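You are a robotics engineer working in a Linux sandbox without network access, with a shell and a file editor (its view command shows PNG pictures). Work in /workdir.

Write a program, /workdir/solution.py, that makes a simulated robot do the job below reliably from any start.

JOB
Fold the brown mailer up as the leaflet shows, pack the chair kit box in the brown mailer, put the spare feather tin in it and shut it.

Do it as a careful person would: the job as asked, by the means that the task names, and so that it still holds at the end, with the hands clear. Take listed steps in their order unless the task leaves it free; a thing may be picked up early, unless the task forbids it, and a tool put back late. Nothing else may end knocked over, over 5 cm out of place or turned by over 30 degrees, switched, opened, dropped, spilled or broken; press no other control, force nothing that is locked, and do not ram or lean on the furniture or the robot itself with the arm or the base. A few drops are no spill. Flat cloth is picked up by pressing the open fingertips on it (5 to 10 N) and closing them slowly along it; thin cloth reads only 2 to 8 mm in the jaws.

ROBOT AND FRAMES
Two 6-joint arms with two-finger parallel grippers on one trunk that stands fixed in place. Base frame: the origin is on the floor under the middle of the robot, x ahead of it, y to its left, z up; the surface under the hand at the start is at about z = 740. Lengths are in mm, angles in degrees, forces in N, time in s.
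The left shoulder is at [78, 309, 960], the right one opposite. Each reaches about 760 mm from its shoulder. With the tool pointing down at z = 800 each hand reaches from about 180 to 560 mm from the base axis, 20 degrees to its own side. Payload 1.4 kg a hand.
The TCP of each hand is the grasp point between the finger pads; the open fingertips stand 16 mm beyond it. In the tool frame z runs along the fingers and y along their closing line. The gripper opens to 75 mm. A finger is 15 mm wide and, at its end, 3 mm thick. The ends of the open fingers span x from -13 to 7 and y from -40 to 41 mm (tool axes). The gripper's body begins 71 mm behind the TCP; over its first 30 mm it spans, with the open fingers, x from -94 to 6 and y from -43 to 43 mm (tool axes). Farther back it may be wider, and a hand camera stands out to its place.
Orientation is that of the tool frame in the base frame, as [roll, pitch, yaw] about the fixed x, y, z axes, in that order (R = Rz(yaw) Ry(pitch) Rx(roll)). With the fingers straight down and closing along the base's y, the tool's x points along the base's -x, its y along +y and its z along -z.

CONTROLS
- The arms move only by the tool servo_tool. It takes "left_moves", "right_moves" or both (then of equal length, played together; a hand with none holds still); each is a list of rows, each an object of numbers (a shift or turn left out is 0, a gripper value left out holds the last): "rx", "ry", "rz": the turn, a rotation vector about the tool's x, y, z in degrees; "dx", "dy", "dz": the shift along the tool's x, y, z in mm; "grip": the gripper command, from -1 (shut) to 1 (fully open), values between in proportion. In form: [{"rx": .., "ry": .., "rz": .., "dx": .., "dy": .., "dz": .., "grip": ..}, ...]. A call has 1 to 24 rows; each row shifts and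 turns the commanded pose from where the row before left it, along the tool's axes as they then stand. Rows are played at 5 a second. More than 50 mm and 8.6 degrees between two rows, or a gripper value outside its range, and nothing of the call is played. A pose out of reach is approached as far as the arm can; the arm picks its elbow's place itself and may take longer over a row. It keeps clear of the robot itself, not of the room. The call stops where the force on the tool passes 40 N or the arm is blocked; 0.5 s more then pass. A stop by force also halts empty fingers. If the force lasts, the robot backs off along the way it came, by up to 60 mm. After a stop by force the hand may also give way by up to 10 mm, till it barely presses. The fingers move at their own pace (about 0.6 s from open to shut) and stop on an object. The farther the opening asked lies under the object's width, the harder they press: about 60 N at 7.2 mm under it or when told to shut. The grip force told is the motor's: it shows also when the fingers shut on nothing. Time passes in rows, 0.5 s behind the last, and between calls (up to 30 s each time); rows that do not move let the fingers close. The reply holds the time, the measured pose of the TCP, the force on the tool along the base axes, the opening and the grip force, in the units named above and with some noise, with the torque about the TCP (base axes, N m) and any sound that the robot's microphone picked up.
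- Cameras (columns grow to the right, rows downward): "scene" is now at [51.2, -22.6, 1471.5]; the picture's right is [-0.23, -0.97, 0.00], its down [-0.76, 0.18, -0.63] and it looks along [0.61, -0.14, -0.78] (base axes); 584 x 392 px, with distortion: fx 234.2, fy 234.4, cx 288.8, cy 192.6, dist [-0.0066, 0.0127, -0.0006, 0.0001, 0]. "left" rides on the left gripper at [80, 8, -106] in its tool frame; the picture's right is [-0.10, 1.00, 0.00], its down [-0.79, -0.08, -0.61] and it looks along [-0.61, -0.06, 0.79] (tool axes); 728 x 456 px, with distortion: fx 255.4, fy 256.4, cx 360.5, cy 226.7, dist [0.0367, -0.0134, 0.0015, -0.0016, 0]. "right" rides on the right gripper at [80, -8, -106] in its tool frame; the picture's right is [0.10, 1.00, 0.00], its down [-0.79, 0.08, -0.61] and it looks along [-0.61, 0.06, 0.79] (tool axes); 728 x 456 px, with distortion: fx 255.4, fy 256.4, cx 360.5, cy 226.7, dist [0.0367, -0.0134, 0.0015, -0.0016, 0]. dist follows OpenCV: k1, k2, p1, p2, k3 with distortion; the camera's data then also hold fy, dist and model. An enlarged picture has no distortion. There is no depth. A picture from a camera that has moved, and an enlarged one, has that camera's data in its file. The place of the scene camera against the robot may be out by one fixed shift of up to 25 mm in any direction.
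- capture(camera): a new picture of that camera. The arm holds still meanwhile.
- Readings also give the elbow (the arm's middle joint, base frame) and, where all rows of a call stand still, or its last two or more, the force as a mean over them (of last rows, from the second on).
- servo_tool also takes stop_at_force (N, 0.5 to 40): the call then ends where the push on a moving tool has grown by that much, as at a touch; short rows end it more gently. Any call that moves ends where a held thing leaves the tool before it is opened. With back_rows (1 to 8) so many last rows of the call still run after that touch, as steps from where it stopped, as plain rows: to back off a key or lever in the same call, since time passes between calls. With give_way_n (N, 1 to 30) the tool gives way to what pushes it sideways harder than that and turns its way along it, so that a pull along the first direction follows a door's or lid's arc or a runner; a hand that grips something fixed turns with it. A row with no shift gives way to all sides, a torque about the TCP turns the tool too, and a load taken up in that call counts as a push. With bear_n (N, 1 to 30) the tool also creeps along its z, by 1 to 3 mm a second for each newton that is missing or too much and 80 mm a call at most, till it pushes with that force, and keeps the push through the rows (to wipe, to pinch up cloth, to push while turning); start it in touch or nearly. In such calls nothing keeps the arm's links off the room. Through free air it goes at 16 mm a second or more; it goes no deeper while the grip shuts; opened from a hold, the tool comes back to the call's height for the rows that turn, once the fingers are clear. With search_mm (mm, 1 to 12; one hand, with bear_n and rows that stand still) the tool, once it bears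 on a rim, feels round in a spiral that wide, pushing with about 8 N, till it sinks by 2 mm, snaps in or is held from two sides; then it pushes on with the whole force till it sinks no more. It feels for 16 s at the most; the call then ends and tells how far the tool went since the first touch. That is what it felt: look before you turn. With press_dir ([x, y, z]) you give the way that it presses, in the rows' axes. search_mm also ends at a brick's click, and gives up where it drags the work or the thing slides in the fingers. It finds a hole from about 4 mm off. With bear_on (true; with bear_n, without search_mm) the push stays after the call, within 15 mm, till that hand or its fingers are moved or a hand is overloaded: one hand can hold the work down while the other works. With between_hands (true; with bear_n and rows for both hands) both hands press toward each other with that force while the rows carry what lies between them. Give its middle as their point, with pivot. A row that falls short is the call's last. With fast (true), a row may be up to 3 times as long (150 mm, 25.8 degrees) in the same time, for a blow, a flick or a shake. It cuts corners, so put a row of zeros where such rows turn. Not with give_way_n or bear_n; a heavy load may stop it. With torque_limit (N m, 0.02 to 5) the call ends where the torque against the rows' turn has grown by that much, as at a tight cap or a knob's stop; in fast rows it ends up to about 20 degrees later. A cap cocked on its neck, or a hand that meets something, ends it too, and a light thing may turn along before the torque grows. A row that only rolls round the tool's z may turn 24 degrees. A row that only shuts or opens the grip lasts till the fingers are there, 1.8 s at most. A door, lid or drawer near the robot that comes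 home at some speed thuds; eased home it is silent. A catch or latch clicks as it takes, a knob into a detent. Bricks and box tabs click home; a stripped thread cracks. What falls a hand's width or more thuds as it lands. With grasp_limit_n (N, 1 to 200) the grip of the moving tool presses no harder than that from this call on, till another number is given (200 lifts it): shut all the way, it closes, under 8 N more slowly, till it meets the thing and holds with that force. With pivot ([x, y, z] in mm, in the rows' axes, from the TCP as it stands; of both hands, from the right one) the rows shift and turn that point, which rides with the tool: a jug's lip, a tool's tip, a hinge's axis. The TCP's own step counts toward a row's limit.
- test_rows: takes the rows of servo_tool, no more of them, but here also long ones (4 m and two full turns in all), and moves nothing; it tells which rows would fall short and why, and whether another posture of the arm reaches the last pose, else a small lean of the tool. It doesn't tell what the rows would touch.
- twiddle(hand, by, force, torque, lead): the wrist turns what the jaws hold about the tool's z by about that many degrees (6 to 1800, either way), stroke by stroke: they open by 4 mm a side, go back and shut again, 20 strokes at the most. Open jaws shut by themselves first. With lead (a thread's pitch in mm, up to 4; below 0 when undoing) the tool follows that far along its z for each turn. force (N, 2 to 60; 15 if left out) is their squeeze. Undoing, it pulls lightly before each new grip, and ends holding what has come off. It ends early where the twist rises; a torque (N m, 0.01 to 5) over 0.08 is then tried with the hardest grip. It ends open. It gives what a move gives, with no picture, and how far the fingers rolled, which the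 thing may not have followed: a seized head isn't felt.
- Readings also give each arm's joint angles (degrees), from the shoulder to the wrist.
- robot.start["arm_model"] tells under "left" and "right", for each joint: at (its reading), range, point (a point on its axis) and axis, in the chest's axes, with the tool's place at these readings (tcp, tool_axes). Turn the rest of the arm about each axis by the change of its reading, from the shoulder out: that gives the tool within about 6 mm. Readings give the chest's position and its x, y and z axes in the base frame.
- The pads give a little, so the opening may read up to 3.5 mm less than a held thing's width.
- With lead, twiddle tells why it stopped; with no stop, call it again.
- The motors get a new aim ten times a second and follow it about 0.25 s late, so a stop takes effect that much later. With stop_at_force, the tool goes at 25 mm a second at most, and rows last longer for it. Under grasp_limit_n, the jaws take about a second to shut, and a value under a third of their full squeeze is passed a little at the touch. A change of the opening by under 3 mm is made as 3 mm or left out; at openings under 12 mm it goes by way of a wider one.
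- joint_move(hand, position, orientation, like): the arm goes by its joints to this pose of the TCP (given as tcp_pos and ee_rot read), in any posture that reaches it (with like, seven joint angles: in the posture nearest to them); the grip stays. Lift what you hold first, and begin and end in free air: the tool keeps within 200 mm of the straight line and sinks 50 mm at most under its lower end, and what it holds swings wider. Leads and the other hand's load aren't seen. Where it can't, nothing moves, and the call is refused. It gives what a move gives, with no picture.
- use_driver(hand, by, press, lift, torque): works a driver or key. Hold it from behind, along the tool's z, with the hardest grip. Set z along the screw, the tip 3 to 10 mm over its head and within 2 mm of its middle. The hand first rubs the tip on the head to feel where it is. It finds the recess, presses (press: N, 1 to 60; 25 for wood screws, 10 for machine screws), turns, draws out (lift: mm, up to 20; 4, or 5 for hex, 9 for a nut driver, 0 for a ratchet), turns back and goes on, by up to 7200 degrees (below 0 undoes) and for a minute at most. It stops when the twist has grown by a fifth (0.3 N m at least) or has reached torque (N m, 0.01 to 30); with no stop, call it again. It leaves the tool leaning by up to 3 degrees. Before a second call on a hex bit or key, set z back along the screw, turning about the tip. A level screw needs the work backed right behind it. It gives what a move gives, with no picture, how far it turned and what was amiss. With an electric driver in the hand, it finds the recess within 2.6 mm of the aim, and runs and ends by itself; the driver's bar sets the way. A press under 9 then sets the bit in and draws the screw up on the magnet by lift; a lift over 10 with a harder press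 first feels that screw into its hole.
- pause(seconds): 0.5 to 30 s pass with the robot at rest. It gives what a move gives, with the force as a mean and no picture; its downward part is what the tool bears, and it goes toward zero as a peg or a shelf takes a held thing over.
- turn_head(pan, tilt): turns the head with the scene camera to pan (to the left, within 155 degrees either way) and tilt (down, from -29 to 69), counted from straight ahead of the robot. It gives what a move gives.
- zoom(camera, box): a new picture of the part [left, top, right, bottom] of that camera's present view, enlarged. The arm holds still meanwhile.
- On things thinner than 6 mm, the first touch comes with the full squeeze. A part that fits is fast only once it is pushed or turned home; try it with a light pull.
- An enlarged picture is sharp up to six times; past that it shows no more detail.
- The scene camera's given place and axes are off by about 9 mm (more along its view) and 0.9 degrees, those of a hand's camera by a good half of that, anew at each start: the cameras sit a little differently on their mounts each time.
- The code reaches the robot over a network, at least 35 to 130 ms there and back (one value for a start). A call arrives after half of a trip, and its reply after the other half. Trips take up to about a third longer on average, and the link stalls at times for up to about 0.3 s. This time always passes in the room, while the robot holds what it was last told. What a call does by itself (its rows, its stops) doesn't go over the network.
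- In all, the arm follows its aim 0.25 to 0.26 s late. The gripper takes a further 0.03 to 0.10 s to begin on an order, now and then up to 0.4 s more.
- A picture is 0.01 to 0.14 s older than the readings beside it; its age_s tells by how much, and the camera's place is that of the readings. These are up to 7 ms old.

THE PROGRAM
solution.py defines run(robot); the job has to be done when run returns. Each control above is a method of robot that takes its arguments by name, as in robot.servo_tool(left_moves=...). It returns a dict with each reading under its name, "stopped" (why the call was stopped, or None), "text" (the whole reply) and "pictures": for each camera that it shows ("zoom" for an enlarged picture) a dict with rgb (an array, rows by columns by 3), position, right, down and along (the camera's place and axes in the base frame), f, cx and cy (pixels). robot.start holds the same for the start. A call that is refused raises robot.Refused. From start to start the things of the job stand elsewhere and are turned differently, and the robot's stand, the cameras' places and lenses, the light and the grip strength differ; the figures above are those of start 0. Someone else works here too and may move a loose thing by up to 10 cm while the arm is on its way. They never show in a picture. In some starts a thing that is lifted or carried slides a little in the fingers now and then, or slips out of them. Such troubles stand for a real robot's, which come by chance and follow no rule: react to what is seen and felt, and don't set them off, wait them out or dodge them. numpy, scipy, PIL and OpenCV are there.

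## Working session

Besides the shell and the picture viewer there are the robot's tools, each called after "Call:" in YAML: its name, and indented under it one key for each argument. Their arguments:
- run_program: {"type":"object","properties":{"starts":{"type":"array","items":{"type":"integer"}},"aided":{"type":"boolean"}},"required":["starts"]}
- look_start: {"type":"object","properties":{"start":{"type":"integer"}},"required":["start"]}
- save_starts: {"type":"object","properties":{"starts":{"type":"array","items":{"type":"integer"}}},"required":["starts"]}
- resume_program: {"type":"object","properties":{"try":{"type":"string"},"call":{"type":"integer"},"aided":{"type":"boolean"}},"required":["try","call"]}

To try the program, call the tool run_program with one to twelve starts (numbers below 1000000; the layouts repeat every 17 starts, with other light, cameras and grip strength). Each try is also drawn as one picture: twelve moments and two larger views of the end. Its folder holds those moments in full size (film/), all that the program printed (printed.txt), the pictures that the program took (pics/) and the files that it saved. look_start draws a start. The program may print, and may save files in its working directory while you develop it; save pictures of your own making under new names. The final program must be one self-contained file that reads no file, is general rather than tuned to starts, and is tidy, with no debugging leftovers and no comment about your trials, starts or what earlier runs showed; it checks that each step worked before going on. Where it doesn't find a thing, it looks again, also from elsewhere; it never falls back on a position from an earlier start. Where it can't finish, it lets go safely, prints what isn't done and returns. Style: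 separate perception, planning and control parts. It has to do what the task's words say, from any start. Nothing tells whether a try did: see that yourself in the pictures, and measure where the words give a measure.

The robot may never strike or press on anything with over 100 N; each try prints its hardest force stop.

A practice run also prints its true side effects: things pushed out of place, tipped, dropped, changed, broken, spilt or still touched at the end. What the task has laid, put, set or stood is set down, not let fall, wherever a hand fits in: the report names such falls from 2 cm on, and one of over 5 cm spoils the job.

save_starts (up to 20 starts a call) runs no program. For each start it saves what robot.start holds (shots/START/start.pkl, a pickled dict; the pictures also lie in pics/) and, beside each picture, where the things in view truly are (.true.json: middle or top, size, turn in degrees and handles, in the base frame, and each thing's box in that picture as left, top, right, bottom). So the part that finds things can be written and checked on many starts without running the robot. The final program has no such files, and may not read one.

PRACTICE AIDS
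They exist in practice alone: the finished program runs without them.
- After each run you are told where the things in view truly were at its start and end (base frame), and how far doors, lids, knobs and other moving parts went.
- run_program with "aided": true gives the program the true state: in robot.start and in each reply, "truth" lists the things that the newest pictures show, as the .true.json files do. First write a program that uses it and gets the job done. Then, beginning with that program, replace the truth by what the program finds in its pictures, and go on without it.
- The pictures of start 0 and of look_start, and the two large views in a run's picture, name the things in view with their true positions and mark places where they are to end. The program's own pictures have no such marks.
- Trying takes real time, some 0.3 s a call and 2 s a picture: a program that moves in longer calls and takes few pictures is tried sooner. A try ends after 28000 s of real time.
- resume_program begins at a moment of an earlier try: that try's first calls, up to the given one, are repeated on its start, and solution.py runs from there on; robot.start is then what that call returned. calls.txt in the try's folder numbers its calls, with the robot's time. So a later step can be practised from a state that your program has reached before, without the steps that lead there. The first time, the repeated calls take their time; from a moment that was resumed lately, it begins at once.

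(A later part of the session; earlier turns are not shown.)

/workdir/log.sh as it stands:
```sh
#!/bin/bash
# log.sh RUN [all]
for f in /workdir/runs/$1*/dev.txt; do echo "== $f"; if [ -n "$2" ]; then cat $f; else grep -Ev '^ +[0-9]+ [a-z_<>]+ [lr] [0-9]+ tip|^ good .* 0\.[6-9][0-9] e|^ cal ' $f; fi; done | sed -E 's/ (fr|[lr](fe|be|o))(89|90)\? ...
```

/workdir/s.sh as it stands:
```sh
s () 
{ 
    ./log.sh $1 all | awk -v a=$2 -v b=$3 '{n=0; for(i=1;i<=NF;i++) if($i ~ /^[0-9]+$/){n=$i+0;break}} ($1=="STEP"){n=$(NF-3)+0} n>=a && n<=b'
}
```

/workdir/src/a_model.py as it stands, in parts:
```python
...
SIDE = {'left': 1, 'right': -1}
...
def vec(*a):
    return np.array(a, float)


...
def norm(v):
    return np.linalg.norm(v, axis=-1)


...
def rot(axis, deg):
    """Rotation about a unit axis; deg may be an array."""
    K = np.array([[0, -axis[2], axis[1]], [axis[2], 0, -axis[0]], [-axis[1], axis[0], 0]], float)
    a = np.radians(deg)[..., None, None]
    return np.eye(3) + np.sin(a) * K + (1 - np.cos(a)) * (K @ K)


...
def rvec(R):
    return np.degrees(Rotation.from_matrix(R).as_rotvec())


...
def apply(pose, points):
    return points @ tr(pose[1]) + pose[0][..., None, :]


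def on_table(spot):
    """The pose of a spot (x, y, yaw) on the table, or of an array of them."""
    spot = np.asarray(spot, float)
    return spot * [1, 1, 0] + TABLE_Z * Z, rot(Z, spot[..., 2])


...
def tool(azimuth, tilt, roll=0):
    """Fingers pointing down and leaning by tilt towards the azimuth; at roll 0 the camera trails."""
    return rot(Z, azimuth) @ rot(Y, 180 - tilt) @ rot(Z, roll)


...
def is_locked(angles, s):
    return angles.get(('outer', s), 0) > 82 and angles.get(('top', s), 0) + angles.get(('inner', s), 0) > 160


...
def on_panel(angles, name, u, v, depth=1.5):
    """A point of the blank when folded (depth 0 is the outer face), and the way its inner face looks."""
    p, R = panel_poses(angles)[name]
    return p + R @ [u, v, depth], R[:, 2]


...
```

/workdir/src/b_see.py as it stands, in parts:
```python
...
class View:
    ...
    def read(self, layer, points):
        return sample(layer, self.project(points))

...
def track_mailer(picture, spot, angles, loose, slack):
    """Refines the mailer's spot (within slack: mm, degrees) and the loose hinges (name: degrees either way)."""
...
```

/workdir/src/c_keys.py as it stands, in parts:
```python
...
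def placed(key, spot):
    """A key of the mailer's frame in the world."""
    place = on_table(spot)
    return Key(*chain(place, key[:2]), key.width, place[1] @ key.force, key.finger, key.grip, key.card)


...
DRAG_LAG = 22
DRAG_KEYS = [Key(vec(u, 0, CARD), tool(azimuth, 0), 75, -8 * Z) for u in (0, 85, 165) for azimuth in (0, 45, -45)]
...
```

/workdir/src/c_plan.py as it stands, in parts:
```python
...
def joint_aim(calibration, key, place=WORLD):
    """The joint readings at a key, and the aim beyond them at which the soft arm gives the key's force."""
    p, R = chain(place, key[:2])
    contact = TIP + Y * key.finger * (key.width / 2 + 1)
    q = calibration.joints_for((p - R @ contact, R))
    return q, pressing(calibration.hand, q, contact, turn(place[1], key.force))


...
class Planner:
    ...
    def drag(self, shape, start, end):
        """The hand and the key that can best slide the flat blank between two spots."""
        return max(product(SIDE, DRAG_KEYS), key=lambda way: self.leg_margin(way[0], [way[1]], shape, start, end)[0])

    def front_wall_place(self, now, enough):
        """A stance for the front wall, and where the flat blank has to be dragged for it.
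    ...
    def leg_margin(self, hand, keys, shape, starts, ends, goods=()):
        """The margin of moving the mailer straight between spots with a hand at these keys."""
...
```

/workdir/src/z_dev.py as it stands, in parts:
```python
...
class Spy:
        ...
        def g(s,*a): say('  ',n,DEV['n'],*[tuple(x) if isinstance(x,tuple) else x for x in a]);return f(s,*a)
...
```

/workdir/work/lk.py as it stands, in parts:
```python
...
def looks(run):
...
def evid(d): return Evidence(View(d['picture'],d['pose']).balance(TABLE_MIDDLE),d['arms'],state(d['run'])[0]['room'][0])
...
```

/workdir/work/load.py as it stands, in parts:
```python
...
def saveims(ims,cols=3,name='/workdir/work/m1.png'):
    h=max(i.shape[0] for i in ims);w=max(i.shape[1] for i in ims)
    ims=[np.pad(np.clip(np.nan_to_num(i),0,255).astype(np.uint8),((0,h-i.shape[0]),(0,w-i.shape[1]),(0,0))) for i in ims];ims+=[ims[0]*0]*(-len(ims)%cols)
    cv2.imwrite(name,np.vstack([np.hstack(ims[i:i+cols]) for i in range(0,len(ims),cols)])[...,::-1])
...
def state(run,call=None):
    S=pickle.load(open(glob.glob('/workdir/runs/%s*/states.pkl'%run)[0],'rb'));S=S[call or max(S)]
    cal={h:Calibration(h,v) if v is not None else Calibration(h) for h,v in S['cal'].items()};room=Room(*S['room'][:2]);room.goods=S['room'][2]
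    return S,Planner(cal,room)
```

View /workdir/runs/126_start147/film.png

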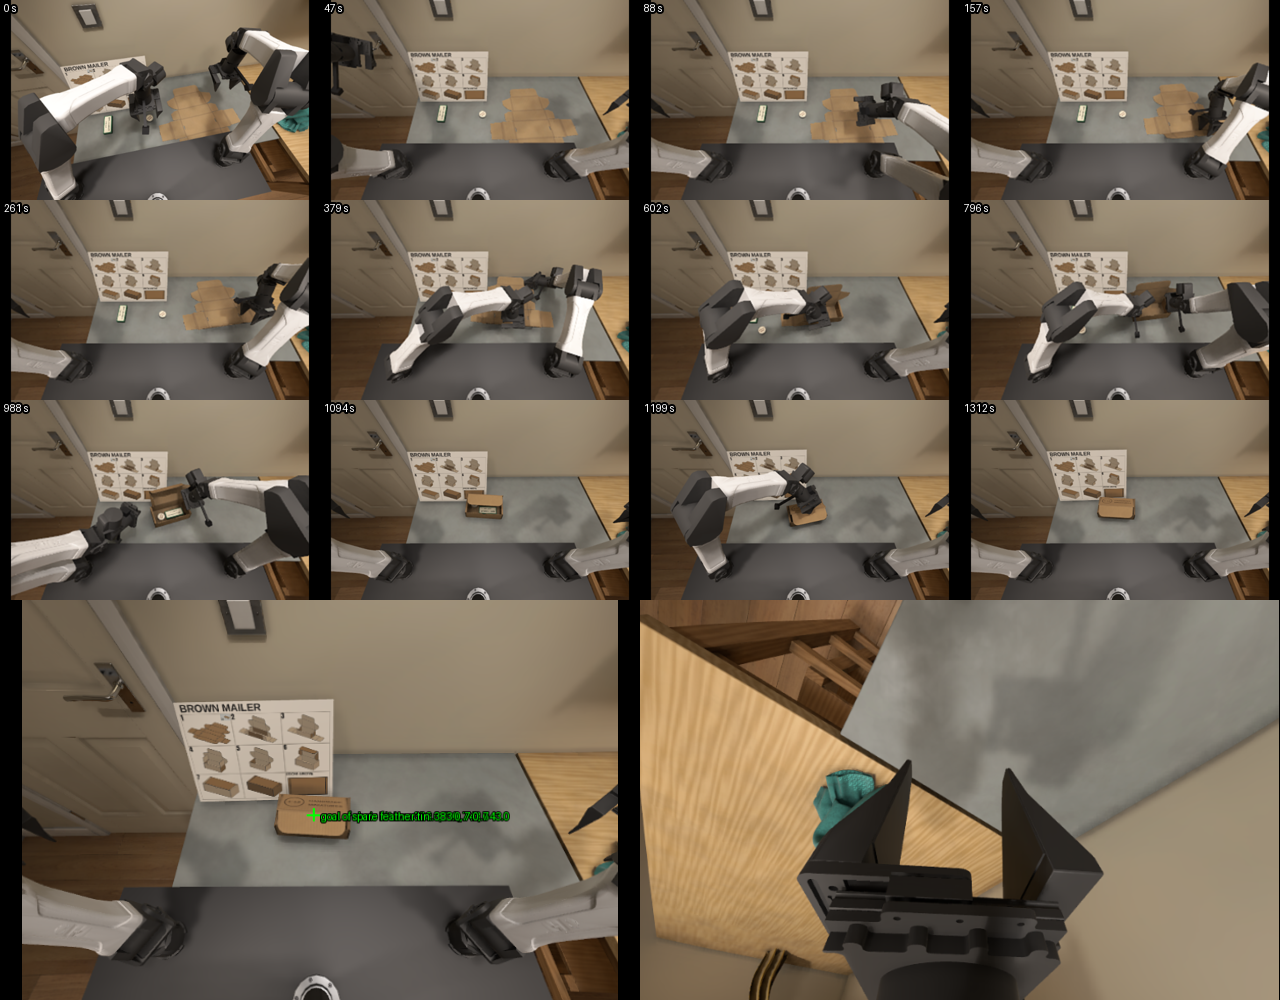

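```bash
cd /workdir; . s.sh; s 126_start147 419 517 | cut -c1-190 | grep -v "park\|good"
```

```text
 419 approach r 17 tip [101 -168 105] lead [-1 2 0] 0.3 F [4 -5 -2] w 0.0
 MOVED 420 chair kit box [353 -94 754] [2 1 0]
 420 fold_wing r 23 tip [78 -54 115] lead [2 0 0] 0.7 F [-4 -0 1] w 0.0
 422 fold_wing r 12 tip [-3 -163 155] lead [1 -1 1] 0.3 F [-1 2 -0] w 0.0
 look 423 0.47:92/0.25:51/0.26:50 [354 -69 18] e[-2.7 -0.9 0.3] ba85(89) li-18? tu68? lt90(94) li90(86) lw102 rt90 ri90? rw100
 424 let_go l 13 tip [-51 51 84] lead [0 -1 3] 0.6 F [1 -2 -3] w 29.8
 look 428 0.42:163 [354 -69 18] e[-1.9 -0.9 -0.3] ba85? li-17? tu68? lt90? li90? lw102? rt90 ri90? rw101?
 430 approach l 19 tip [84 2 219] lead [2 -2 2] 0.4 F [-7 8 -3] w 51.8
 look 431 0.43:162 [354 -69 18] e[-1.9 -0.9 -0.3] ba85(89) li-17(-25) tu68(72) lt90(94) li90(86) lw102 rt90 ri90 rw101
 MOVED 432 chair kit box [355 -93 754] [-10 -16 0]
 MOVED 432 spare feather tin [331 -19 752] [-7 -14 0]
 MOVED 433 chair kit box [345 -109 754] [33 14 0]
 MOVED 433 spare feather tin [324 -33 752] [63 19 0]
 434 shut_lid l 51 tip [-71 55 8] lead [-1 2 -3] 0.5 F [1 0 2] w 74.9
 436 shut_lid l 13 tip [-58 2 128] lead [-0 -2 3] 0.5 F [-0 -0 -2] w 75.0
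 MOVED 437 chair kit box [378 -95 754] [-7 38 0]
 MOVED 437 spare feather tin [387 -14 752] [26 34 0]
 look 442 -0.78:-224/-0.79:-215/-0.89:-229/0.01:3/0.12:28/0.09:24/0.28:71/0.01:2/0.12:29/0.11:26/0.29:74 [354 -69 18] e[-32 -33.8 21.7] ba85 li91 tu88 lt90 li90 lw90 rt90 ri90 rw90
TROUBLE 442 the mailer does not look as expected ['look', 'look']
 look 445 -0.74:-172/-0.75:-174/-0.75:-173/-0.74:-172/0.01:4/0.18:42/0.39:98/0.39:96/0.18:42 [386 -37 -4] e[-0.7 -1.5 -0.1] ba86 li28 tu72 lt90 li90 lw86 rt90 ri90 rw95
 look 446 0.42:109/0.42:106/0.30:74/0.18:49 [386 -37 -4] e[-0.7 -1.5 -0.1] ba87 li27 tu71 lt90 li90 lw87 rt90 ri90 rw95
 take 447 ('right', 'front', 62, 26, 180)
 448 approach r 11 tip [-51 -127 121] lead [-2 -0 1] 0.1 F [3 -2 0] w 30.0
 449 approach r 2 tip [-52 -63 88] lead [0 1 -1] 0.1 F [-4 -2 1] w 30.0
 look 450 0.41:76 [386 -37 -4] e[-0.7 -1.5 -0.1] ba87 li27(23) tu71(74) lt90 li90(87) lw87(100) rt90 ri90 rw95(100)
 MOVED 451 chair kit box [371 -57 754] [15 -4 2]
 MOVED 451 spare feather tin [413 20 752] [11 1 4]
 451 take r 12 tip [-35 -47 55] lead [-16 -15 -23] 6.2 F [0 0 8] w 2.7
 452 take r 8 tip [-34 -47 55] lead [-17 -15 -23] 6.4 F [0 1 9] w 2.7
 453 take r 4 tip [-35 -47 54] lead [-28 -26 -38] 10.2 F [-1 -1 18] w 2.7
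 look 454 0.34:59 [402 -40 -3] e[-2.3 -0.5 0.5] ba88 li32(27) tu71 lt90 li90 lw87(100) rt90(95) ri90(84) rw95(100)
 carry 454 [352 -68 17]
 MOVED 455 chair kit box [386 -61 756] [-45 -31 -1]
 MOVED 455 spare feather tin [424 21 756] [-71 -24 -2]
 455 carry r 9 tip [-87 -88 53] lead [-13 -22 -34] 7.8 F [-1 0 20] w 2.7
 look 456 0.35:76 [349 -69 15] e[-2.3 -1.1 -0 ] ba90 li27 tu71 lt90 li90 lw87(100) rt90(95) ri90(84) rw95(100)
 take 456 ('right', 'side', -6, 20, 0)
 MOVED 457 chair kit box [341 -92 755] [-3 -7 -1]
 MOVED 457 spare feather tin [353 -3 754] [-3 -6 -2]
 457 let_go r 12 tip [-65 -54 85] lead [2 -1 2] 0.5 F [-5 2 -0] w 30.5
 MOVED 458 chair kit box [338 -99 754] [0 -6 0]
 MOVED 458 spare feather tin [350 -9 752] [0 -5 0]
 look 459 0.38:103 [348 -80 15] e[-1.1 -1.3 0.5] ba91? li20? tu64? lt90? li90? lw86? rt90(95) ri90(84) rw95(100)
 MOVED 461 chair kit box [338 -105 754] [-3 25 0]
 MOVED 461 spare feather tin [350 -14 752] [0 22 0]
 461 approach r 10 tip [-27 -99 93] lead [-1 -1 -0] 0.3 F [2 0 1] w 40.4
 look 464 0.23:56/0.08:20/0.31:74 [345 -54 13] e[-1.9 -2 0.2] ba89 li26 tu64(67) lt90 li90 lw86(100) rt90(95) ri90(84) rw95(100)
TROUBLE 464 the mailer has moved ['prepare', 'g', 'take', 'approach']
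 MOVED 465 chair kit box [335 -80 754] [-1 10 0]
 MOVED 465 spare feather tin [350 8 752] [-1 10 0]
 465 back_off r 10 tip [-47 -127 163] lead [0 0 2] 0.4 F [-0 -1 -4] w 62.4
 look 466 0.37:102/0.36:96/0.37:98/0.41:102 [345 -43 13] e[-1.7 -1.6 0.2] ba89 li26 tu111(67) lt90 li90 lw99 rt90(95) ri90(84) rw93(100)
 look 468 0.38:106/0.37:98/0.38:103/0.38:104 [345 -43 13] e[-1.7 -1.6 -0.1] ba89 li26 tu111 lt90 li90 lw99 rt90 ri90 rw95
 470 approach l 17 tip [5 1 169] lead [1 -1 -1] 0.3 F [-0 2 1] w 51.3
 look 471 0.35:88 [345 -43 13] e[-1.7 -1.6 -0.1] ba89 li26 tu111(67) lt90 li90 lw99 rt90(95) ri90? rw95(100)
 MOVED 472 chair kit box [334 -70 754] [9 1 0]
 MOVED 472 spare feather tin [349 18 752] [10 2 0]
 MOVED 473 chair kit box [343 -69 754] [5 -3 0]
 MOVED 473 spare feather tin [359 20 752] [3 -1 0]
 474 shut_lid l 50 tip [-49 4 64] lead [-28 50 -54] 13.2 F [-3 5 19] w 75.0
 MOVED 476 chair kit box [348 -72 754] [-5 -3 0]
 MOVED 476 spare feather tin [362 19 752] [-5 -3 0]
 476 shut_lid l 13 tip [-58 1 129] lead [-0 -1 2] 0.7 F [-0 1 -2] w 74.9
 look 478 0.19:54/0.31:86/0.31:73 [354 -47 12] e[-0.7 -0.9 0.6] ba92 li53 tu88 lt90 li90 lw90 rt90 ri90 rw90
 479 approach l 18 tip [-30 -2 141] lead [2 2 -3] 0.3 F [-3 5 -0] w 51.0
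 look 484 0.24:52/0.18:39/0.26:57/0.17:38/0.25:56 [354 -47 13] e[-0.7 -0.9 0.9] ba92 li52 tu88(59) lt90 li90 lw90(100) rt90(95) ri90? rw90(100)
 MOVED 485 chair kit box [343 -75 754] [3 -1 0]
 MOVED 485 spare feather tin [357 16 752] [2 0 0]
 MOVED 486 chair kit box [346 -76 754] [7 7 0]
 MOVED 486 spare feather tin [359 16 752] [11 7 0]
 MOVED 487 chair kit box [353 -69 754] [2 -5 0]
 MOVED 487 spare feather tin [370 23 752] [1 -4 0]
 487 shut_lid l 63 tip [-49 6 63] lead [-30 48 -55] 13.4 F [-4 8 17] w 74.7
 MOVED 489 chair kit box [355 -74 754] [-4 -5 0]
 MOVED 489 spare feather tin [371 19 752] [-5 -4 0]
 489 shut_lid l 13 tip [-57 0 129] lead [-1 -0 3] 0.5 F [-0 -0 -2] w 74.6
 look 491 0.19:56/0.35:100/0.37:91 [363 -51 11] e[-0.7 -1.7 0.1] ba92 li53 tu88 lt90 li90 lw90 rt90 ri90 rw90
 take 491 ('left', 'front', 62, 26, 0)
 492 approach l 17 tip [-54 62 148] lead [2 -0 -1] 0.5 F [1 -0 2] w 29.6
 MOVED 493 chair kit box [351 -79 754] [10 0 0]
 MOVED 493 spare feather tin [366 15 752] [15 0 0]
 493 approach l 2 tip [-53 60 90] lead [2 2 -3] 0.4 F [-0 0 3] w 29.6
 look 498 0.12:16/0.20:27/0.14:18/0.18:24/0.13:18 [363 -51 11] e[-13.7 -1.7 4.1] ba92 li53(75) tu88(63) lt90 li90 lw90(98) rt90(94) ri90? rw90(100)
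TROUBLE 498 the mailer does not look as expected ['prepare', 'g', 'take', 'approach', 'look', 'look']
 MOVED 499 chair kit box [361 -79 754] [6 1 0]
 MOVED 499 spare feather tin [381 15 752] [11 0 0]
 499 back_off l 10 tip [-54 84 157] lead [2 0 3] 0.4 F [-1 0 -3] w 51.6
 look 500 0.49:74/0.48:70/0.47:69/0.50:73 [382 -50 5] e[-2.3 -0.9 0.2] ba91 li54 tu57(64) lt90 li90 lw90(98) rt90(94) ri90? rw88(100)
 look 502 0.49:141/0.45:122/0.49:139/0.49:134 [382 -50 5] e[-2.3 -0.9 0.2] ba91 li54 tu56 lt90 li90 lw89 rt90 ri90 rw88
 take 503 ('right', 'side', -6, 20, 0)
 MOVED 504 chair kit box [367 -78 754] [-2 15 0]
 MOVED 504 spare feather tin [392 15 752] [2 14 0]
 504 approach r 11 tip [-27 -102 92] lead [-1 2 2] 0.4 F [-3 -3 0] w 41.6
 look 505 0.46:112 [382 -33 2] e[-1.4 -0.7 0.2] ba92 li55 tu56(64) lt90 li90 lw89(98) rt90(94) ri90(85) rw88(100)
TROUBLE 505 the mailer has moved ['prepare', 'g', 'take', 'approach']
 MOVED 506 chair kit box [365 -63 754] [2 12 0]
 MOVED 506 spare feather tin [394 29 752] [3 12 0]
 506 back_off r 10 tip [-44 -123 159] lead [1 1 4] 0.3 F [-0 -0 -1] w 63.6
 look 507 0.51:144/0.51:139/0.51:142/0.51:142 [384 -20 1] e[-1.2 -1.3 -0 ] ba92 li53 tu55(64) lt90 li90 lw90(98) rt90(94) ri90(85) rw79(100)
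 look 509 0.49:140/0.49:135/0.49:139/0.49:137 [384 -20 1] e[-1.2 -1.3 -0 ] ba92 li53 tu56 lt90 li90 lw85 rt90 ri90 rw78
 take 510 ('right', 'side', -6, 20, 0)
 MOVED 511 chair kit box [367 -51 754] [-5 15 0]
 MOVED 511 spare feather tin [397 41 752] [1 14 0]
 511 approach r 12 tip [-24 -103 93] lead [-4 3 1] 0.2 F [-5 -3 -1] w 39.8
 look 512 0.43:96 [381 -4 -3] e[-2.2 -1.7 0.4] ba91 li56 tu56(64) lt90 li90 lw85(98) rt90(94) ri90(85) rw78(100)
TROUBLE 512 the mailer has moved ['prepare', 'g', 'take', 'approach']
 MOVED 513 chair kit box [362 -36 754] [1 10 0]
 MOVED 513 spare feather tin [398 55 752] [2 10 0]
 513 back_off r 10 tip [-34 -122 160] lead [1 1 4] 0.5 F [3 1 -0] w 61.8
 look 514 0.42:106/0.42:101/0.42:105/0.41:104 [384 6 -4] e[-0.2 -2.1 0.2] ba92 li52 tu55(64) lt90 li90 lw79(98) rt90(94) ri90(85) rw90(100)
 look 516 0.43:122/0.43:118/0.43:122/0.42:120 [384 6 -4] e[-0.2 -2.1 0.2] ba92 li52 tu55 lt90 li90 lw78 rt90 ri90 rw92
END 517 1304.7 real 2339 [384 6 -4] e[-0.2 -2.1 0.2] ba92 li52 tu55 lt90 li90 lw78 rt90 ri90 rw92
```

```bash
cd /workdir/work; cat lk.py; python - <<'P'
import glob,pickle,numpy as np
rows=[]
for f in sorted(glob.glob('/workdir/runs/12[2-6]_*/looks.pkl')):
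    L=[]
    with open(f,'rb') as h:
        while True:
            try: L.append(pickle.load(h))
            except EOFError: break
    o=[]
    for d in L:
        a=d['got'][3];ta=d['ta']
        if a.get(('outer',-1),0)>82 and 'back' in ta and ta.get(('inner',-1),90)>70:
            o.append((d['n'],a['back'],ta['back'],a.get('lid',0),ta.get('lid',np.nan),a.get(('outer',1),0)>82))
    o=np.array(o)
    if len(o): print(f.split('/')[3],'truth back one side %.1f..%.1f'%tuple(np.r_[o[o[:,5]==0,2],90][[np.argmin(np.r_[o[o[:,5]==0,2],90]),np.argmax(np.r_[o[o[:,5]==0,2],90])]]),'both %.1f..%.1f'%(o[o[:,5]==1,2].min(),o[o[:,5]==1,2].max()) if o[:,5].any() else '','est %.0f..%.0f'%(o[:,1].min(),o[:,1].max()))
P
```

```text
exec(open('/workdir/work/load.py').read())
def looks(run):
    out=[]
    for f in sorted(glob.glob('/workdir/runs/%s*/looks.pkl'%run)):
        h=open(f,'rb')
        while True:
            try: d=pickle.load(h)
            except EOFError: break
            if d['picture'] is not None: out.append(dict(d,tracks=[],run=f.split('/')[-2]))
            out[-1]['tracks'].append((d['args'],d['got']))
    return out
def evid(d): return Evidence(View(d['picture'],d['pose']).balance(TABLE_MIDDLE),d['arms'],state(d['run'])[0]['room'][0])
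def fmt(A,T={}): return ' '.join('%s%.0f'%(short(n)[:3],a)+('(%.0f)'%T[n] if n in T and abs(T[n]-a)>2.5 else '') for n,a in A.items() if abs(a)>2 or abs(T.get(n,0))>2)
def score(ev,spot,A):
    (s,),(w,)=ev.support(on_table(spot),ev.rim(spot,A),1.1);return '%.0f/%.0f=%.2f'%(s,w,s/(w+20))
122_start109 truth back one side 89.8..90.0 both 88.8..89.9 est 86..90
122_start111 truth back one side 90.0..90.7 both 88.7..90.4 est 88..90
122_start113 truth back one side 89.6..90.0 both 88.8..89.7 est 87..91
122_start114 truth back one side 90.0..91.0 both 88.8..90.5 est 88..90
122_start115 truth back one side 89.9..90.0 both 88.8..89.9 est 88..90
122_start116 truth back one side 89.7..90.0 both 88.7..89.7 est 89..90
122_start117 truth back one side 88.7..90.0 both 88.7..89.3 est 87..90
122_start118 truth back one side 90.0..91.0 both 88.8..90.2 est 88..90
123_start109 truth back one side 89.8..90.0  est 88..88
124_start109 truth back one side 89.8..90.0  est 87..87
125_start119 truth back one side 88.6..90.0 both 88.8..89.3 est 87..89
125_start120 truth back one side 88.8..90.0 both 88.8..89.3 est 88..90
125_start121 truth back one side 90.0..90.4 both 88.8..90.2 est 87..90
125_start122 truth back one side 90.0..90.2 both 88.8..90.0 est 88..91
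125_start123 truth back one side 89.8..90.0 both 88.8..89.8 est 87..93
125_start124 truth back one side 89.8..90.0 both 88.8..89.9 est 88..90
125_start125 truth back one side 89.8..90.0 both 88.6..89.8 est 87..90
125_start127 truth back one side 89.9..90.0 both 88.8..89.9 est 85..90
125_start129 truth back one side 89.1..90.0 both 88.7..89.4 est 86..89
125_start130 truth back one side 90.0..90.8 both 88.7..90.1 est 87..91
126_start131 truth back one side 89.6..90.0 both 88.9..89.6 est 87..90
126_start132 truth back one side 90.0..90.1 both 88.7..90.0 est 86..90
126_start133 truth back one side 90.0..90.3 both 88.8..90.0 est 86..90
126_start134 truth back one side 90.0..90.3 both 88.7..90.2 est 87..90
126_start135 truth back one side 90.0..90.8 both 88.4..90.4 est 87..90
126_start138 truth back one side 90.0..90.3 both 88.8..90.1 est 89..90
126_start139 truth back one side 90.0..90.1 both 88.9..90.0 est 87..90
126_start140 truth back one side 90.0..90.6 both 88.7..90.2 est 88..90
126_start141 truth back one side 88.8..90.0 both 88.7..89.3 est 87..90
126_start143 truth back one side 89.8..90.0 both 88.8..89.9 est 88..90
126_start145 truth back one side 89.9..90.0 both 88.8..89.9 est 88..90
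126_start147 truth back one side 89.0..90.0 both 88.8..91.2 est 85..93
```

```bash
cd /workdir/work; cat load.py | head -20; cat > t_back.py <<'P'
exec(open('lk.py').read())
import sys
res=[]
for run in sys.argv[1:]:
  for f in sorted(glob.glob('/workdir/runs/%s*/looks.pkl'%run)):
    name=f.split('/')[-2];L=looks(name);o=[]
    for d in L:
        (spot,A,loose,slack),got=d['tracks'][0][0],max((t[1] for t in d['tracks']),key=lambda g:g[0])
        ta=d['ta'];G=got[3]
        if not(is_locked(G,1) and G.get(('wing',-1),0)>80 and -40<ta.get('lid',99)<0 and 'tuck' in ta) or got[1]<.3: continue
        ev=evid(d);t=track_mailer(ev,got[2],{**G,'back':89.},{'lid':8},(12,4))
        def P(s,A): return apply(on_table(s),np.array([on_panel({**A},'tuck',216.3+35,0)[0]]))[0]
        T=P(d['ts'],{'back':89,**ta});R=rot(Z,d['ts'][2])
        o.append(np.r_[((P(got[2],{**G,'back':89})-T)@R)[[0,2]],((P(t.spot,t.angles)-T)@R)[[0,2]],G['lid']-ta['lid'],t.angles['lid']-ta['lid'],G['tuck']-ta['tuck'],got[1],t.fit])
    if o: print(name[4:],np.round(o[-1],1),np.round(o[-1][-2:],2));res.append(o[-1])
print(np.abs(res).max(0),np.std(res,0),np.mean(res,0))
P
timeout 550 python t_back.py 125 126
```

```text
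import sys,pickle,glob,time,warnings,json
warnings.simplefilter('ignore')
for f in sorted(glob.glob('/workdir/src/[a-e]_*.py')): exec(compile(open(f).read(),f,'exec'))
np.set_printoptions(precision=1,suppress=True,linewidth=190)
def saveims(ims,cols=3,name='/workdir/work/m1.png'):
    h=max(i.shape[0] for i in ims);w=max(i.shape[1] for i in ims)
    ims=[np.pad(np.clip(np.nan_to_num(i),0,255).astype(np.uint8),((0,h-i.shape[0]),(0,w-i.shape[1]),(0,0))) for i in ims];ims+=[ims[0]*0]*(-len(ims)%cols)
    cv2.imwrite(name,np.vstack([np.hstack(ims[i:i+cols]) for i in range(0,len(ims),cols)])[...,::-1])
def pname(n):
    w=n.replace('brown mailer','').split();s={'left':1,'right':-1}.get(w[0]);r=' '.join(w[1:] if s else w)
    r={'front wall':'front','back wall':'back','tuck flap':'tuck','outer wall':'outer','wall top':'top','inner wall':'inner','lid wing':'wing'}.get(r,r)
    return (r,s) if s else r
def tangles(truth): return {pname(t['name']):t['now'] for t in truth if 'now' in t}
def short(n): return n if isinstance(n,str) else 'rl'[n[1]>0]+''.join(w[0] for w in n[0].split())
def overlay(ev,spot,angles):
    im=ev.view.rgb*(.6+.4*ev.clear[...,None]);s=ev.rim(spot,angles);px=ev.view.project(apply(on_table(spot),s[0][0]))
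    for p,w,r,b in zip(px,s[3][0],s[4][0],s[5][0]):
        if w>0 and r and ev.view.shows(p): im[int(round(p[1])),int(round(p[0]))]=(0,255,255) if b else (255,0,0)
    return im
def state(run,call=None):
start119 [-7.4  2.3 -5.2  2.1  3.8  3.1 -2.8  0.4  0.4] [0.4 0.5]
start120 [ 0.7  1.6 -0.7  1.8  1.7  2.4 -2.7  0.5  0.5] [0.5 0.5]
start121 [-0.8  0.9 -2.2  1.1  1.3  2.  -1.4  0.4  0.4] [0.4 0.4]
start122 [ 0.3  0.4 -2.3  0.7  0.6  1.8 -0.7  0.5  0.5] [0.5 0.5]
start123 [11.2 -3.7 -4.9 -1.7 -6.3  1.7  4.   0.4  0.4] [0.4 0.4]
start124 [-0.5  1.9 -1.6  2.1  1.5  2.  -3.5  0.4  0.4] [0.4 0.4]
start125 [-0.5  1.7 -3.   2.   1.3  2.5 -3.   0.5  0.5] [0.5 0.5]
start127 [-14.1   2.9  -0.1   1.9   8.4   1.6  -3.6   0.4   0.4] [0.4 0.4]
start129 [-2.7  1.5 -0.2  1.2  2.8  1.6 -1.8  0.5  0.5] [0.5 0.5]
start130 [-3.9  1.9 -2.5  1.7  1.9  1.2 -3.3  0.4  0.4] [0.4 0.4]
start131 [-0.4 -0.1 -1.8  0.1  0.3  1.   0.3  0.5  0.5] [0.5 0.5]
start132 [-0.3  1.5 -0.3  1.5  0.7  0.7 -3.1  0.4  0.4] [0.4 0.5]
start133 [-2.3  0.4 -2.3  0.4  1.2  1.2 -0.2  0.4  0.4] [0.4 0.4]
start134 [ 0.7 -0.2  0.7 -0.2  0.1  0.1  0.4  0.5  0.5] [0.5 0.5]
start135 [-1.4  1.6 -0.3  1.4  0.8  0.2 -3.2  0.4  0.4] [0.4 0.4]
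start138 [-0.1  0.4 -2.5  0.8  0.6  1.8 -0.7  0.4  0.4] [0.4 0.4]
start139 [ 2.1  1.  -1.5  1.5 -0.2  1.6 -2.5  0.4  0.4] [0.4 0.4]
start140 [-3.3  2.  -3.3  2.   2.3  2.3 -2.9  0.4  0.4] [0.4 0.4]
start141 [-11.3   3.1  -3.8   2.5   6.4   3.2  -3.8   0.5   0.4] [0.5 0.4]
start143 [-4.   0.8 -2.1  0.6  2.   1.5 -0.5  0.4  0.5] [0.5 0.5]
start145 [-5.   1.7 -3.9  1.7  2.4  2.2 -2.4  0.5  0.5] [0.5 0.5]
start147 [-17.    3.3  -3.5   2.3   8.5   2.2  -3.8   0.4   0.4] [0.4 0.4]
[17.   3.7  5.2  2.5  8.5  3.2  4.   0.5  0.5] [5.7 1.4 1.5 1.  3.  0.8 1.8 0.  0. ] [-2.7  1.2 -2.2  1.3  1.9  1.7 -1.9  0.4  0.4]
```

```bash
cd /workdir; ./brief.sh 126 | cut -c1-420 | grep -v "^survey\|^END" | head -40; . s.sh; for r in 133 143 131; do echo; grep -n -A8 "click" runs/126_start$r/dev.txt | head -9 | cut -c1-170; done
```

```text
== /workdir/runs/126_start131/dev.txt
 [0@8] [1@35] [2@62]  
  TROUBLE 66 the right hand was stopped: stopped in row 16 (right hand): the arm was blocked (forearm on something outside); the commanded pose is now the measured one ['place_blank', 'place_blank', 'move', 'play', 'play']
   [2@73] [2@95] [2@101] [2@107] aside-tin [3@135] C [4@169] C [5@184] C [6@193] C C click [7@221] C [8@240] C [9@252] C click [10@273] C [11@284] C [12@305] [13@319] C [14@332] [15@350] {365 0.42 e[-0.2 -0 -0.1] rw90(100)} 
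== /workdir/runs/126_start132/dev.txt
 [0@8] [1@36] [2@64] [2@87] [2@93] [2@99] [3@108] C [4@142] [5@155] C [6@163] click [7@188] C [8@207] C [9@215] aside-kit aside-tin C click [10@268] [11@277] C [12@298] [13@311] C [14@324] [15@342] 
== /workdir/runs/126_start133/dev.txt
 [0@8] [1@37] [2@64] [2@87] [2@93] [2@99]  
  TROUBLE 102 the right hand was stopped: stopped in row 15 (right hand): the force on the tool passed its limit at 40 N  ['roll_front_wall', 'move', 'move', 'play', 'play']
  [2@108] [3@117] C [4@151] [5@164] C [6@172] slip@185 click {199 0.43 e[1.4 -0.4 -0.4] rt90(80) ri90(100)} [7@199] C {201 0.50 e[0.3 -0.2 -1 ] rt90(80) ri90(100)} {206 0.51 e[0.3 -0.2 -0.6] rt90(80) ri90(100)} {209 0.54 e[0.3 -0.2 -0.3] rt90(80) ri90(100)} {213 0.54 e[0.3 -0.6 -0.6] rt90(80) ri90(100)} {219 0.56 e[0.3 -0.2 -0.3] rt90(80) ri90(100)} [8@219] C {221 0.53 e[-1 -1 -0.5] rt90(80) ri90(100)} {228 0.50 e[1 
== /workdir/runs/126_start134/dev.txt
 [0@8] [1@35] [2@61] [2@84] [2@90] [2@96] [3@109] C [4@153] C [5@168] C C [6@178] C C slip@195 click [7@208] C [8@230] C [9@243] aside-kit C click [10@290] C [11@301] C [12@323] [13@336] C [14@350] [15@368] 
== /workdir/runs/126_start135/dev.txt
 [0@8] [1@36] [2@62] [2@80] [2@86] [3@95] aside-kit 
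  TROUBLE 99 the kit is not in the fingers ['prepare', 'g', 'set_aside', 'transfer', 'transfer', 'pick_up']
  [3@104] aside-tin aside-tin C {159 0.30 e[1.5 -1.5 -0.1] } [4@170] C [5@185] C [6@193] click [7@217] C {236 0.45 e[-0.7 0.8 -0 ] lbe-24(-39)} [8@236] C [9@244] C slip@254 click [10@270] [11@279] C [12@301] [13@314] C [14@327] [15@345] {360 0.39 e[-1.6 0.2 -0 ] rw90(100)} 
== /workdir/runs/126_start138/dev.txt
 [0@8] [1@36] [2@62] [2@85] [2@91] [2@97] [2@103] slip@107 slip@108 [3@117] [4@149] C [5@177] C [6@185] slip@198 click [7@211] C [8@231] aside-tin aside-tin C [9@273] C click [10@293] [11@302] C [11@324] [12@339] [13@352] C [14@365] [15@383] {398 0.30 e[-0 0.3 -0.5] } 
== /workdir/runs/126_start139/dev.txt
 [0@8] [1@36] [2@64] [2@91] [2@97] [3@106] C [4@139] [5@152] C [6@161] C slip@176 slip@177 slip@178 click [7@193] C [8@213] C [9@222] C slip@232 click [10@247] [11@256] C [12@277] [13@290] C [14@303] [15@321] slip@331 {339 0.35 e[0.3 -0.6 0.2] } 
== /workdir/runs/126_start140/dev.txt
 [0@8] [1@41] [2@68]  [2@86] [2@93] [2@100] [3@109] aside-kit C [4@153] [5@166] [6@172] click [7@196] [8@213] C [9@222] C click {242 0.31 e[1.9 -0.9 -0.9] } [10@242] [11@251] C {254 0.33 e[4.2 1.6 -0.2] } [12@271] [13@284] C [14@297] [15@315] 
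== /workdir/runs/126_start141/dev.txt
 [0@8] [1@36] [2@63] [2@86] [2@92] [2@99] [3@108] C {122 0.48 e[3.2 -2.2 -0.2] fr68(79)} [4@141] [5@154] [6@160] C slip@175 click [7@188] C [8@208] aside-tin aside-tin C [9@249] C click {270 0.35 e[1.9 -1 0.5] } [10@270] [11@279] C [12@299] [13@312] C [14@325] [15@343] {358 0.34 e[-1.6 -0.2 0.3] rw90(100)} 
== /workdir/runs/126_start143/dev.txt
 [0@8] [1@34] [2@62] [2@80] [2@87] [2@94] [2@101] [3@110] C [4@143] [5@156] C [6@164] C slip@180 slip@181 slip@182 click {203 0.49 e[0.2 2 -0.1] rt90(80)} [7@203] C {205 0.52 e[0.7 1.2 -0.1] rt90(80)} {210 0.56 e[0.7 0.4 0.3] rt90(80)} {213 0.58 e[0.7 0.4 0.3] rt90(80)} {217 0.58 e[0.6 0 0.3] rt90(80) ri90(100)} {223 0.56 e[0.9 0.3 0.3] rt90(80) ri90(100)} [8@223] {229 0.55 e[0.7 0.3 0.9] ri90(100)} [8@229] C {231 0.
== /workdir/runs/126_start145/dev.txt
 [0@8] [1@35] [2@61] aside-tin aside-tin [2@106] [2@112] [2@118] [3@127] C [4@160] [5@173] C [6@181] C slip@196 click [7@213] [8@231] C [9@239] C slip@249 click [10@262] [11@271] C [12@293] [13@306] C  [14@319] [15@338] slip@348 
== /workdir/runs/126_start147/dev.txt
 [0@8] [1@37] [2@65]  [2@93] [2@100] [2@110] [2@119] [3@128] aside-tin aside-tin C [4@195] C [5@210] C C [6@220] C C click [7@247] C [8@266] C [9@297] C C slip@329 slip@330 click [10@345] C {347 0.34 e[-0.4 -0.6 0.4] } [11@356] C [12@378] [13@391] C  [14@404] [15@423] {442 0.29 e[-32 -33.8 21.7] } 
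  TROUBLE 442 the mailer does not look as expected ['look', 'look']
  [13@447] {450 0.41 e[-0.7 -1.5 -0.1] lw87(100)} {454 0.34 e[-2.3 -0.5 0.5] lw87(100)} C {456 0.35 e[-2.3 -1.1 -0 ] lw87(100)} {464 0.31 e[-1.9 -2 0.2] lw86(100)} 
  TROUBLE 464 the mailer has moved ['prepare', 'g', 'take', 'approach']
  {466 0.41 e[-1.7 -1.6 0.2] tu111(67)} [15@469] {471 0.35 e[-1.7 -1.6 -0.1] tu111(67)} {478 0.31 e[-0.7 -0.9 0.6] } [15@478] {484 0.26 e[-0.7 -0.9 0.9] tu88(59) lw90(100) rw90(100)} [15@491] {498 0.20 e[-13.7 -1.7 4.1] li53(75) tu88(63) rw90(100)} 
  TROUBLE 498 the mailer does not look as expected ['prepare', 'g', 'take', 'approach', 'look', 'look']
  {500 0.50 e[-2.3 -0.9 0.2] rw88(100)} [13@503] {505 0.46 e[-1.4 -0.7 0.2] rw88(100)} 
  TROUBLE 505 the mailer has moved ['prepare', 'g', 'take', 'approach']
  {507 0.51 e[-1.2 -1.3 -0 ] rw79(100)} [13@510] {512 0.43 e[-2.2 -1.7 0.4] lw85(98) rw78(100)} 
  TROUBLE 512 the mailer has moved ['prepare', 'g', 'take', 'approach']
  {514 0.42 e[-0.2 -2.1 0.2] lw79(98) rw90(100)} 

170: >> 189 heard: click
171-  189 fold_side r 11 tip [6 -107 15] lead [-3 -4 -2] 4.9 F [-1 -5 3] w 23.2
172-  190 fold_side r 4 tip [-4 -98 30] lead [1 -0 -0] 3.3 F [2 2 -2] w 40.0
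173-  191 fold_side r 4 tip [-12 -102 89] lead [1 4 1] 3.3 F [1 1 -3] w 40.0
174- anchor 192 right [-0.3 -0 -0.4] None
175-  193 press_tab_home r 2 tip [-52 -98 145] lead [1 1 1] 0.3 F [-3 -2 -2] w 3.9
176-  194 press_tab_home r 2 tip [-8 -97 95] lead [2 1 0] 0.4 F [-4 -2 -2] w 0.0
177-  195 press_tab_home r 14 tip [-16 -95 58] lead [-23 -15 -12] 5.8 F [2 2 3] w 0.0
178-  197 press_tab_home r 6 tip [-7 -96 98] lead [1 -1 2] 0.3 F [0 0 -2] w 0.0

171: >> 192 heard: click
172-  192 fold_side r 16 tip [7 -106 16] lead [-4 -8 -3] 10.2 F [0 -0 2] w 26.2
173-  193 fold_side r 5 tip [-3 -96 33] lead [-0 -2 -3] 8.3 F [2 1 -2] w 40.3
174-  194 fold_side r 4 tip [-12 -104 91] lead [1 6 -1] 8.8 F [-2 -0 -3] w 40.3
175- anchor 195 right [0.6 -0.2 0.5] None
176-  196 press_tab_home r 2 tip [-54 -101 144] lead [1 0 1] 0.2 F [-3 -2 -2] w 16.3
177-  197 press_tab_home r 2 tip [-7 -95 93] lead [1 -2 2] 0.3 F [-5 -3 -1] w 0.0
178-  198 press_tab_home r 15 tip [-22 -95 54] lead [-21 -15 -11] 5.3 F [-4 1 4] w 0.0
179-  200 press_tab_home r 6 tip [-8 -96 98] lead [2 -0 2] 0.5 F [-2 -1 -1] w 0.0

203: >> 212 heard: click
204-  212 fold_side r 11 tip [7 -102 17] lead [-4 -8 -4] 9.2 F [-3 -4 1] w 19.8
205-  213 fold_side r 4 tip [-2 -98 32] lead [-1 -0 -2] 6.3 F [2 2 -2] w 40.0
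206-  214 fold_side r 4 tip [-11 -104 91] lead [0 6 -1] 6.4 F [2 1 -2] w 40.0
207-  215 press_tab_home r 2 tip [-5 -103 97] lead [-1 6 -2] 6.6 F [4 2 -0] w 20.8
208- anchor 216 right [-0.8 -0.2 -0.7] None
209-  217 press_tab_home r 14 tip [-6 -95 70] lead [-35 -13 -25] 7.9 F [-0 0 15] w 0.0
210-  219 press_tab_home r 6 tip [-7 -98 98] lead [1 1 2] 0.5 F [-1 -0 -4] w 0.0
211-  220 park r 9 tip [-133 -404 245] lead [1 -1 -0] 0.3 F [-2 2 -3] w 0.0
```

```bash
cd /workdir; . s.sh; s 126_start131 60 84 | cut -c1-190; grep survey runs/126_start131/dev.txt; sed -n 64,70p runs/126_start131/calls.txt | cut -c1-250; s 126_start133 98 108 | cut -c1-190; ls runs/126_start131/film runs/126_start131/pics | head -60 | tr '\n' ' '
```

```text
 61 park r 27 tip [-126 -278 242] lead [1 -0 -1] 0.4 F [-2 4 -3] w 74.9
 look 62 0.72:272 [338 -240 0] e[0.8 -0 -0 ] 
STEP 2 fold the front wall up call 62 t=83.9 real 130 
 63 approach r 4 tip [-96 -239 213] lead [0 -0 -2] 0.6 F [0 -0 1] w 74.9
 64 approach r 12 tip [164 1 36] lead [1 -1 -3] 0.1 F [1 -1 2] w 74.9
 look 65 0.71:159 [327 -238 0] e[0 -0.8 -0 ] 
 >> 66 stopped in row 16 (right hand): the arm was blocked (forearm on something outside); the commanded pose is now the measured one
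 66 place_blank r 27 tip [166 -4 19] lead [0 -0 0] 0.0 F [3 -0 1] w 74.9
TROUBLE 66 the right hand was stopped: stopped in row 16 (right hand): the arm was blocked (forearm on something outside); the commanded pose is now the measured one ['place_blank'
 >> 67 stopped in row 10 (right hand): the arm was blocked; the commanded pose is now the measured one
 67 back_off r 10 tip [150 -6 57] lead [-0 0 -0] 0.0 F [-7 -1 -0] w 74.9
 look 68 0.59:138/0.50:118/0.58:135/0.40:94 [342 -238 -0] e[-1 0.9 -0.3] fr8(-0)
 anchor 69 right [0 -0.3 -0.4] None
 70 park r 8 tip [36 -202 227] lead [0 1 1] 0.2 F [5 -2 2] w 74.9
 71 park r 7 tip [-113 -272 245] lead [0 0 0] 0.2 F [0 -1 1] w 74.9
 look 72 0.71:269/0.73:277/0.73:274/0.55:209 [344 -238 -0] e[1.2 0.9 -0.3] fr3(-0)
 good 73 kit [223 155 86] 0.90 e[0.4 -0.8 -0.3]
 good 73 tin [355 72 0] 0.87 e[-0.5 -1.2 0 ]
STEP 2 fold the front wall up call 73 t=107.6 real 170 
 74 approach r 9 tip [1 1 34] lead [-1 -1 -1] 0.3 F [-1 -1 2] w 74.9
 look 75 0.71:229 [344 -238 -0] e[1.2 0.9 -0.3] fr3(-0)
 76 place_blank r 24 tip [26 36 61] lead [1 2 2] 0.5 F [-5 -2 -1] w 74.9
 look 77 0.72:244 [354 -215 -1] e[0.5 0.1 -0.4] fr3(0)
 stance 77 right 35 0 0 38
 78 approach r 11 tip [-86 34 42] lead [0 1 0] 0.4 F [2 3 -1] w 69.9
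 look 79 0.69:146 [354 -215 -1] e[0.5 0.9 -0.4] fr3(0)
 80 crack_front_wall r 11 tip [-87 35 1] lead [-33 -16 -18] 7.2 F [-3 2 21] w 69.9
 81 crack_front_wall r 6 tip [-87 35 1] lead [-33 -16 -18] 7.3 F [-0 1 19] w 61.9
 82 crack_front_wall r 2 tip [-87 35 1] lead [-33 -16 -18] 7.3 F [-0 2 20] w 61.9
 83 crack_front_wall r 8 tip [-80 35 14] lead [8 5 -28] 2.9 F [-3 1 18] w 61.9
survey [345.7 -226 0.3] leaflet [454 230 2] table [125 -635] {'kit': array([241.5, 166 , 86 ]), 'tin': array([373.5, 83.5, 0 ])}
64 93.7 s servo_tool
65 93.8 s zoom
66 97.9 s servo_tool
67 100.5 s servo_tool
68 100.6 s zoom
69 103.5 s joint_move
70 105.6 s servo_tool
 98 roll_front_wall r 17 tip [-76 -34 92] lead [-1 -1 -1] 0.5 F [2 1 0] w 74.9
 look 99 0.62:158/0.61:157 [360 -129 -4] e[0.4 -0.7 -0.1] fr36
STEP 2 fold the front wall up call 99 t=196.1 real 283 
 stance 99 right -60 10 0 38
 100 approach r 1 tip [-72 -59 78] lead [-1 -1 -2] 0.4 F [0 1 1] w 74.9
 look 101 0.62:169 [360 -129 -4] e[0.4 -0.7 -0.1] fr36
 >> 102 stopped in row 15 (right hand): the force on the tool passed its limit at 40 N (the readings are from after the stop); the commanded pose is now the measured one
 102 roll_front_wall r 23 tip [-66 -58 7] lead [0 -0 0] 0.0 F [0 1 0] w 68.6
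TROUBLE 102 the right hand was stopped: stopped in row 15 (right hand): the force on the tool passed its limit at 40 N (the readings are from after the stop); the commanded pose is
 103 back_off r 10 tip [-67 -70 76] lead [3 2 4] 1.1 F [-2 -1 -1] w 74.8
 look 104 0.62:166/0.62:166/0.62:167/0.62:164 [368 -128 -4] e[0.6 0 -0.1] fr37
 anchor 105 right [-1.8 -1.5 -1.6] None
 106 park r 17 tip [-135 -402 242] lead [1 -1 2] 0.3 F [-3 4 -4] w 74.8
 look 107 0.67:256/0.67:256/0.68:256/0.67:255 [368 -128 -4] e[0.6 0 -0.1] fr37?
 good 108 kit [292 388 -1] 0.92 e[4.4 -2.2 -0.5]
 good 108 tin [225 293 0] 0.82 e[3.1 -1.7 0 ]
STEP 2 fold the front wall up call 108 t=215.0 real 315 
 stance 108 right -60 10 0 38
runs/126_start131/film: 00_0s.png 01_33s.png 02_70s.png 03_98s.png 04_148s.png 05_218s.png 06_307s.png 07_427s.png 08_603s.png 09_710s.png 10_836s.png 11_936s.png  runs/126_start131/pics: 000_left.json 000_left.png 000_right.json 000_right.png 000_scene.json 000_scene.png 007_scene.json 007_scene.png 008_zoom.json 008_zoom.png 009_zoom.json 009_zoom.png 012_left.json 012_left.png 014_left.json 014_left.png 016_left.json 016_left.png 019_left.json 019_left.png 021_left.json 021_left.png 023_left.json 023_left.png 026_left.json 026_left.png 028_left.json 028_left.png 030_left.json 030_left.png 033_left.json 033_left.png 035_left.json 035_left.png 039_left.json 039_left.png 042_zoom.json 042_zoom.png 044_right.json 044_right.png 047_right.json 047_right.png 049_right.json 049_right.png 051_right.json 
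```

```bash
cd /workdir/work; ls ../runs/126_start131/pics | grep png | sed -n 28,40p | tr '\n' ' '; cat > t_131.py <<'P'
exec(open('lk.py').read())
S,P=state('126_start131',62)
spot=vec(327,-238,0)
stance,goal=P.front_wall_place(S['spot'],5);print(stance,goal)
way=(goal-S['spot'])/norm(goal-S['spot']);end=S['spot']+way*(min(norm(goal-S['spot']),90)+DRAG_LAG)
for h,k in product(SIDE,DRAG_KEYS): print(h,k.p[0],rvec(k.R@tool(0,0).T)[2].round(),P.leg_margin(h,[k],{},S['spot'],end)[0].round(1),end=' | ')
h,key=P.drag({},S['spot'],end)
for at in (spot,end):
    print();print(h,at,joint_aim(P.calibrations[h],placed(key,at)._replace(force=key.force+3*way)))
L=[d for d in looks('126_start131') if d['n'] in(65,68)]
saveims([cv2.resize(np.asarray(d['picture']['rgb'])[...,:3],None,fx=1,fy=1) for d in L],2)
P
timeout 200 python t_131.py
```

```text
064_right.png 066_right.png 069_right.png 071_right.png 075_zoom.png 079_zoom.png 083_zoom.png 088_zoom.png 089_zoom.png 093_zoom.png 095_zoom.png 098_zoom.png 117_zoom.png Stance(hand='right', v=60, tilt=0, roll=0, lean=38) [ 355.9 -237.2    0.3]
left 0.0 0.0 -12.4 | left 0.0 45.0 -12.4 | left 0.0 -45.0 -12.4 | left 85.0 0.0 -12.4 | left 85.0 45.0 -12.4 | left 85.0 -45.0 -12.4 | left 165.0 0.0 -12.4 | left 165.0 45.0 -12.4 | left 165.0 -45.0 -12.4 | right 0.0 0.0 -13.1 | right 0.0 45.0 -13.1 | right 0.0 -45.0 -13.1 | right 85.0 0.0 -13.1 | right 85.0 45.0 -13.1 | right 85.0 -45.0 -13.1 | right 165.0 0.0 -25.6 | right 165.0 45.0 -11.4 | right 165.0 -45.0 -13.2 | 
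right [ 327. -238.    0.] (array([ 11.4,  56.4,  72.6,  49.9,  91.7, -38.4]), array([ 11.3,  58.6,  73. ,  46.7,  91.2, -38.7]))

right [ 377.9 -237.2    0.3] (array([ 10.4,  71.1,  43.4,  64.4,  91.7, -39.7]), array([ 10.3,  73.6,  44. ,  61.2,  91.2, -39.9]))
```

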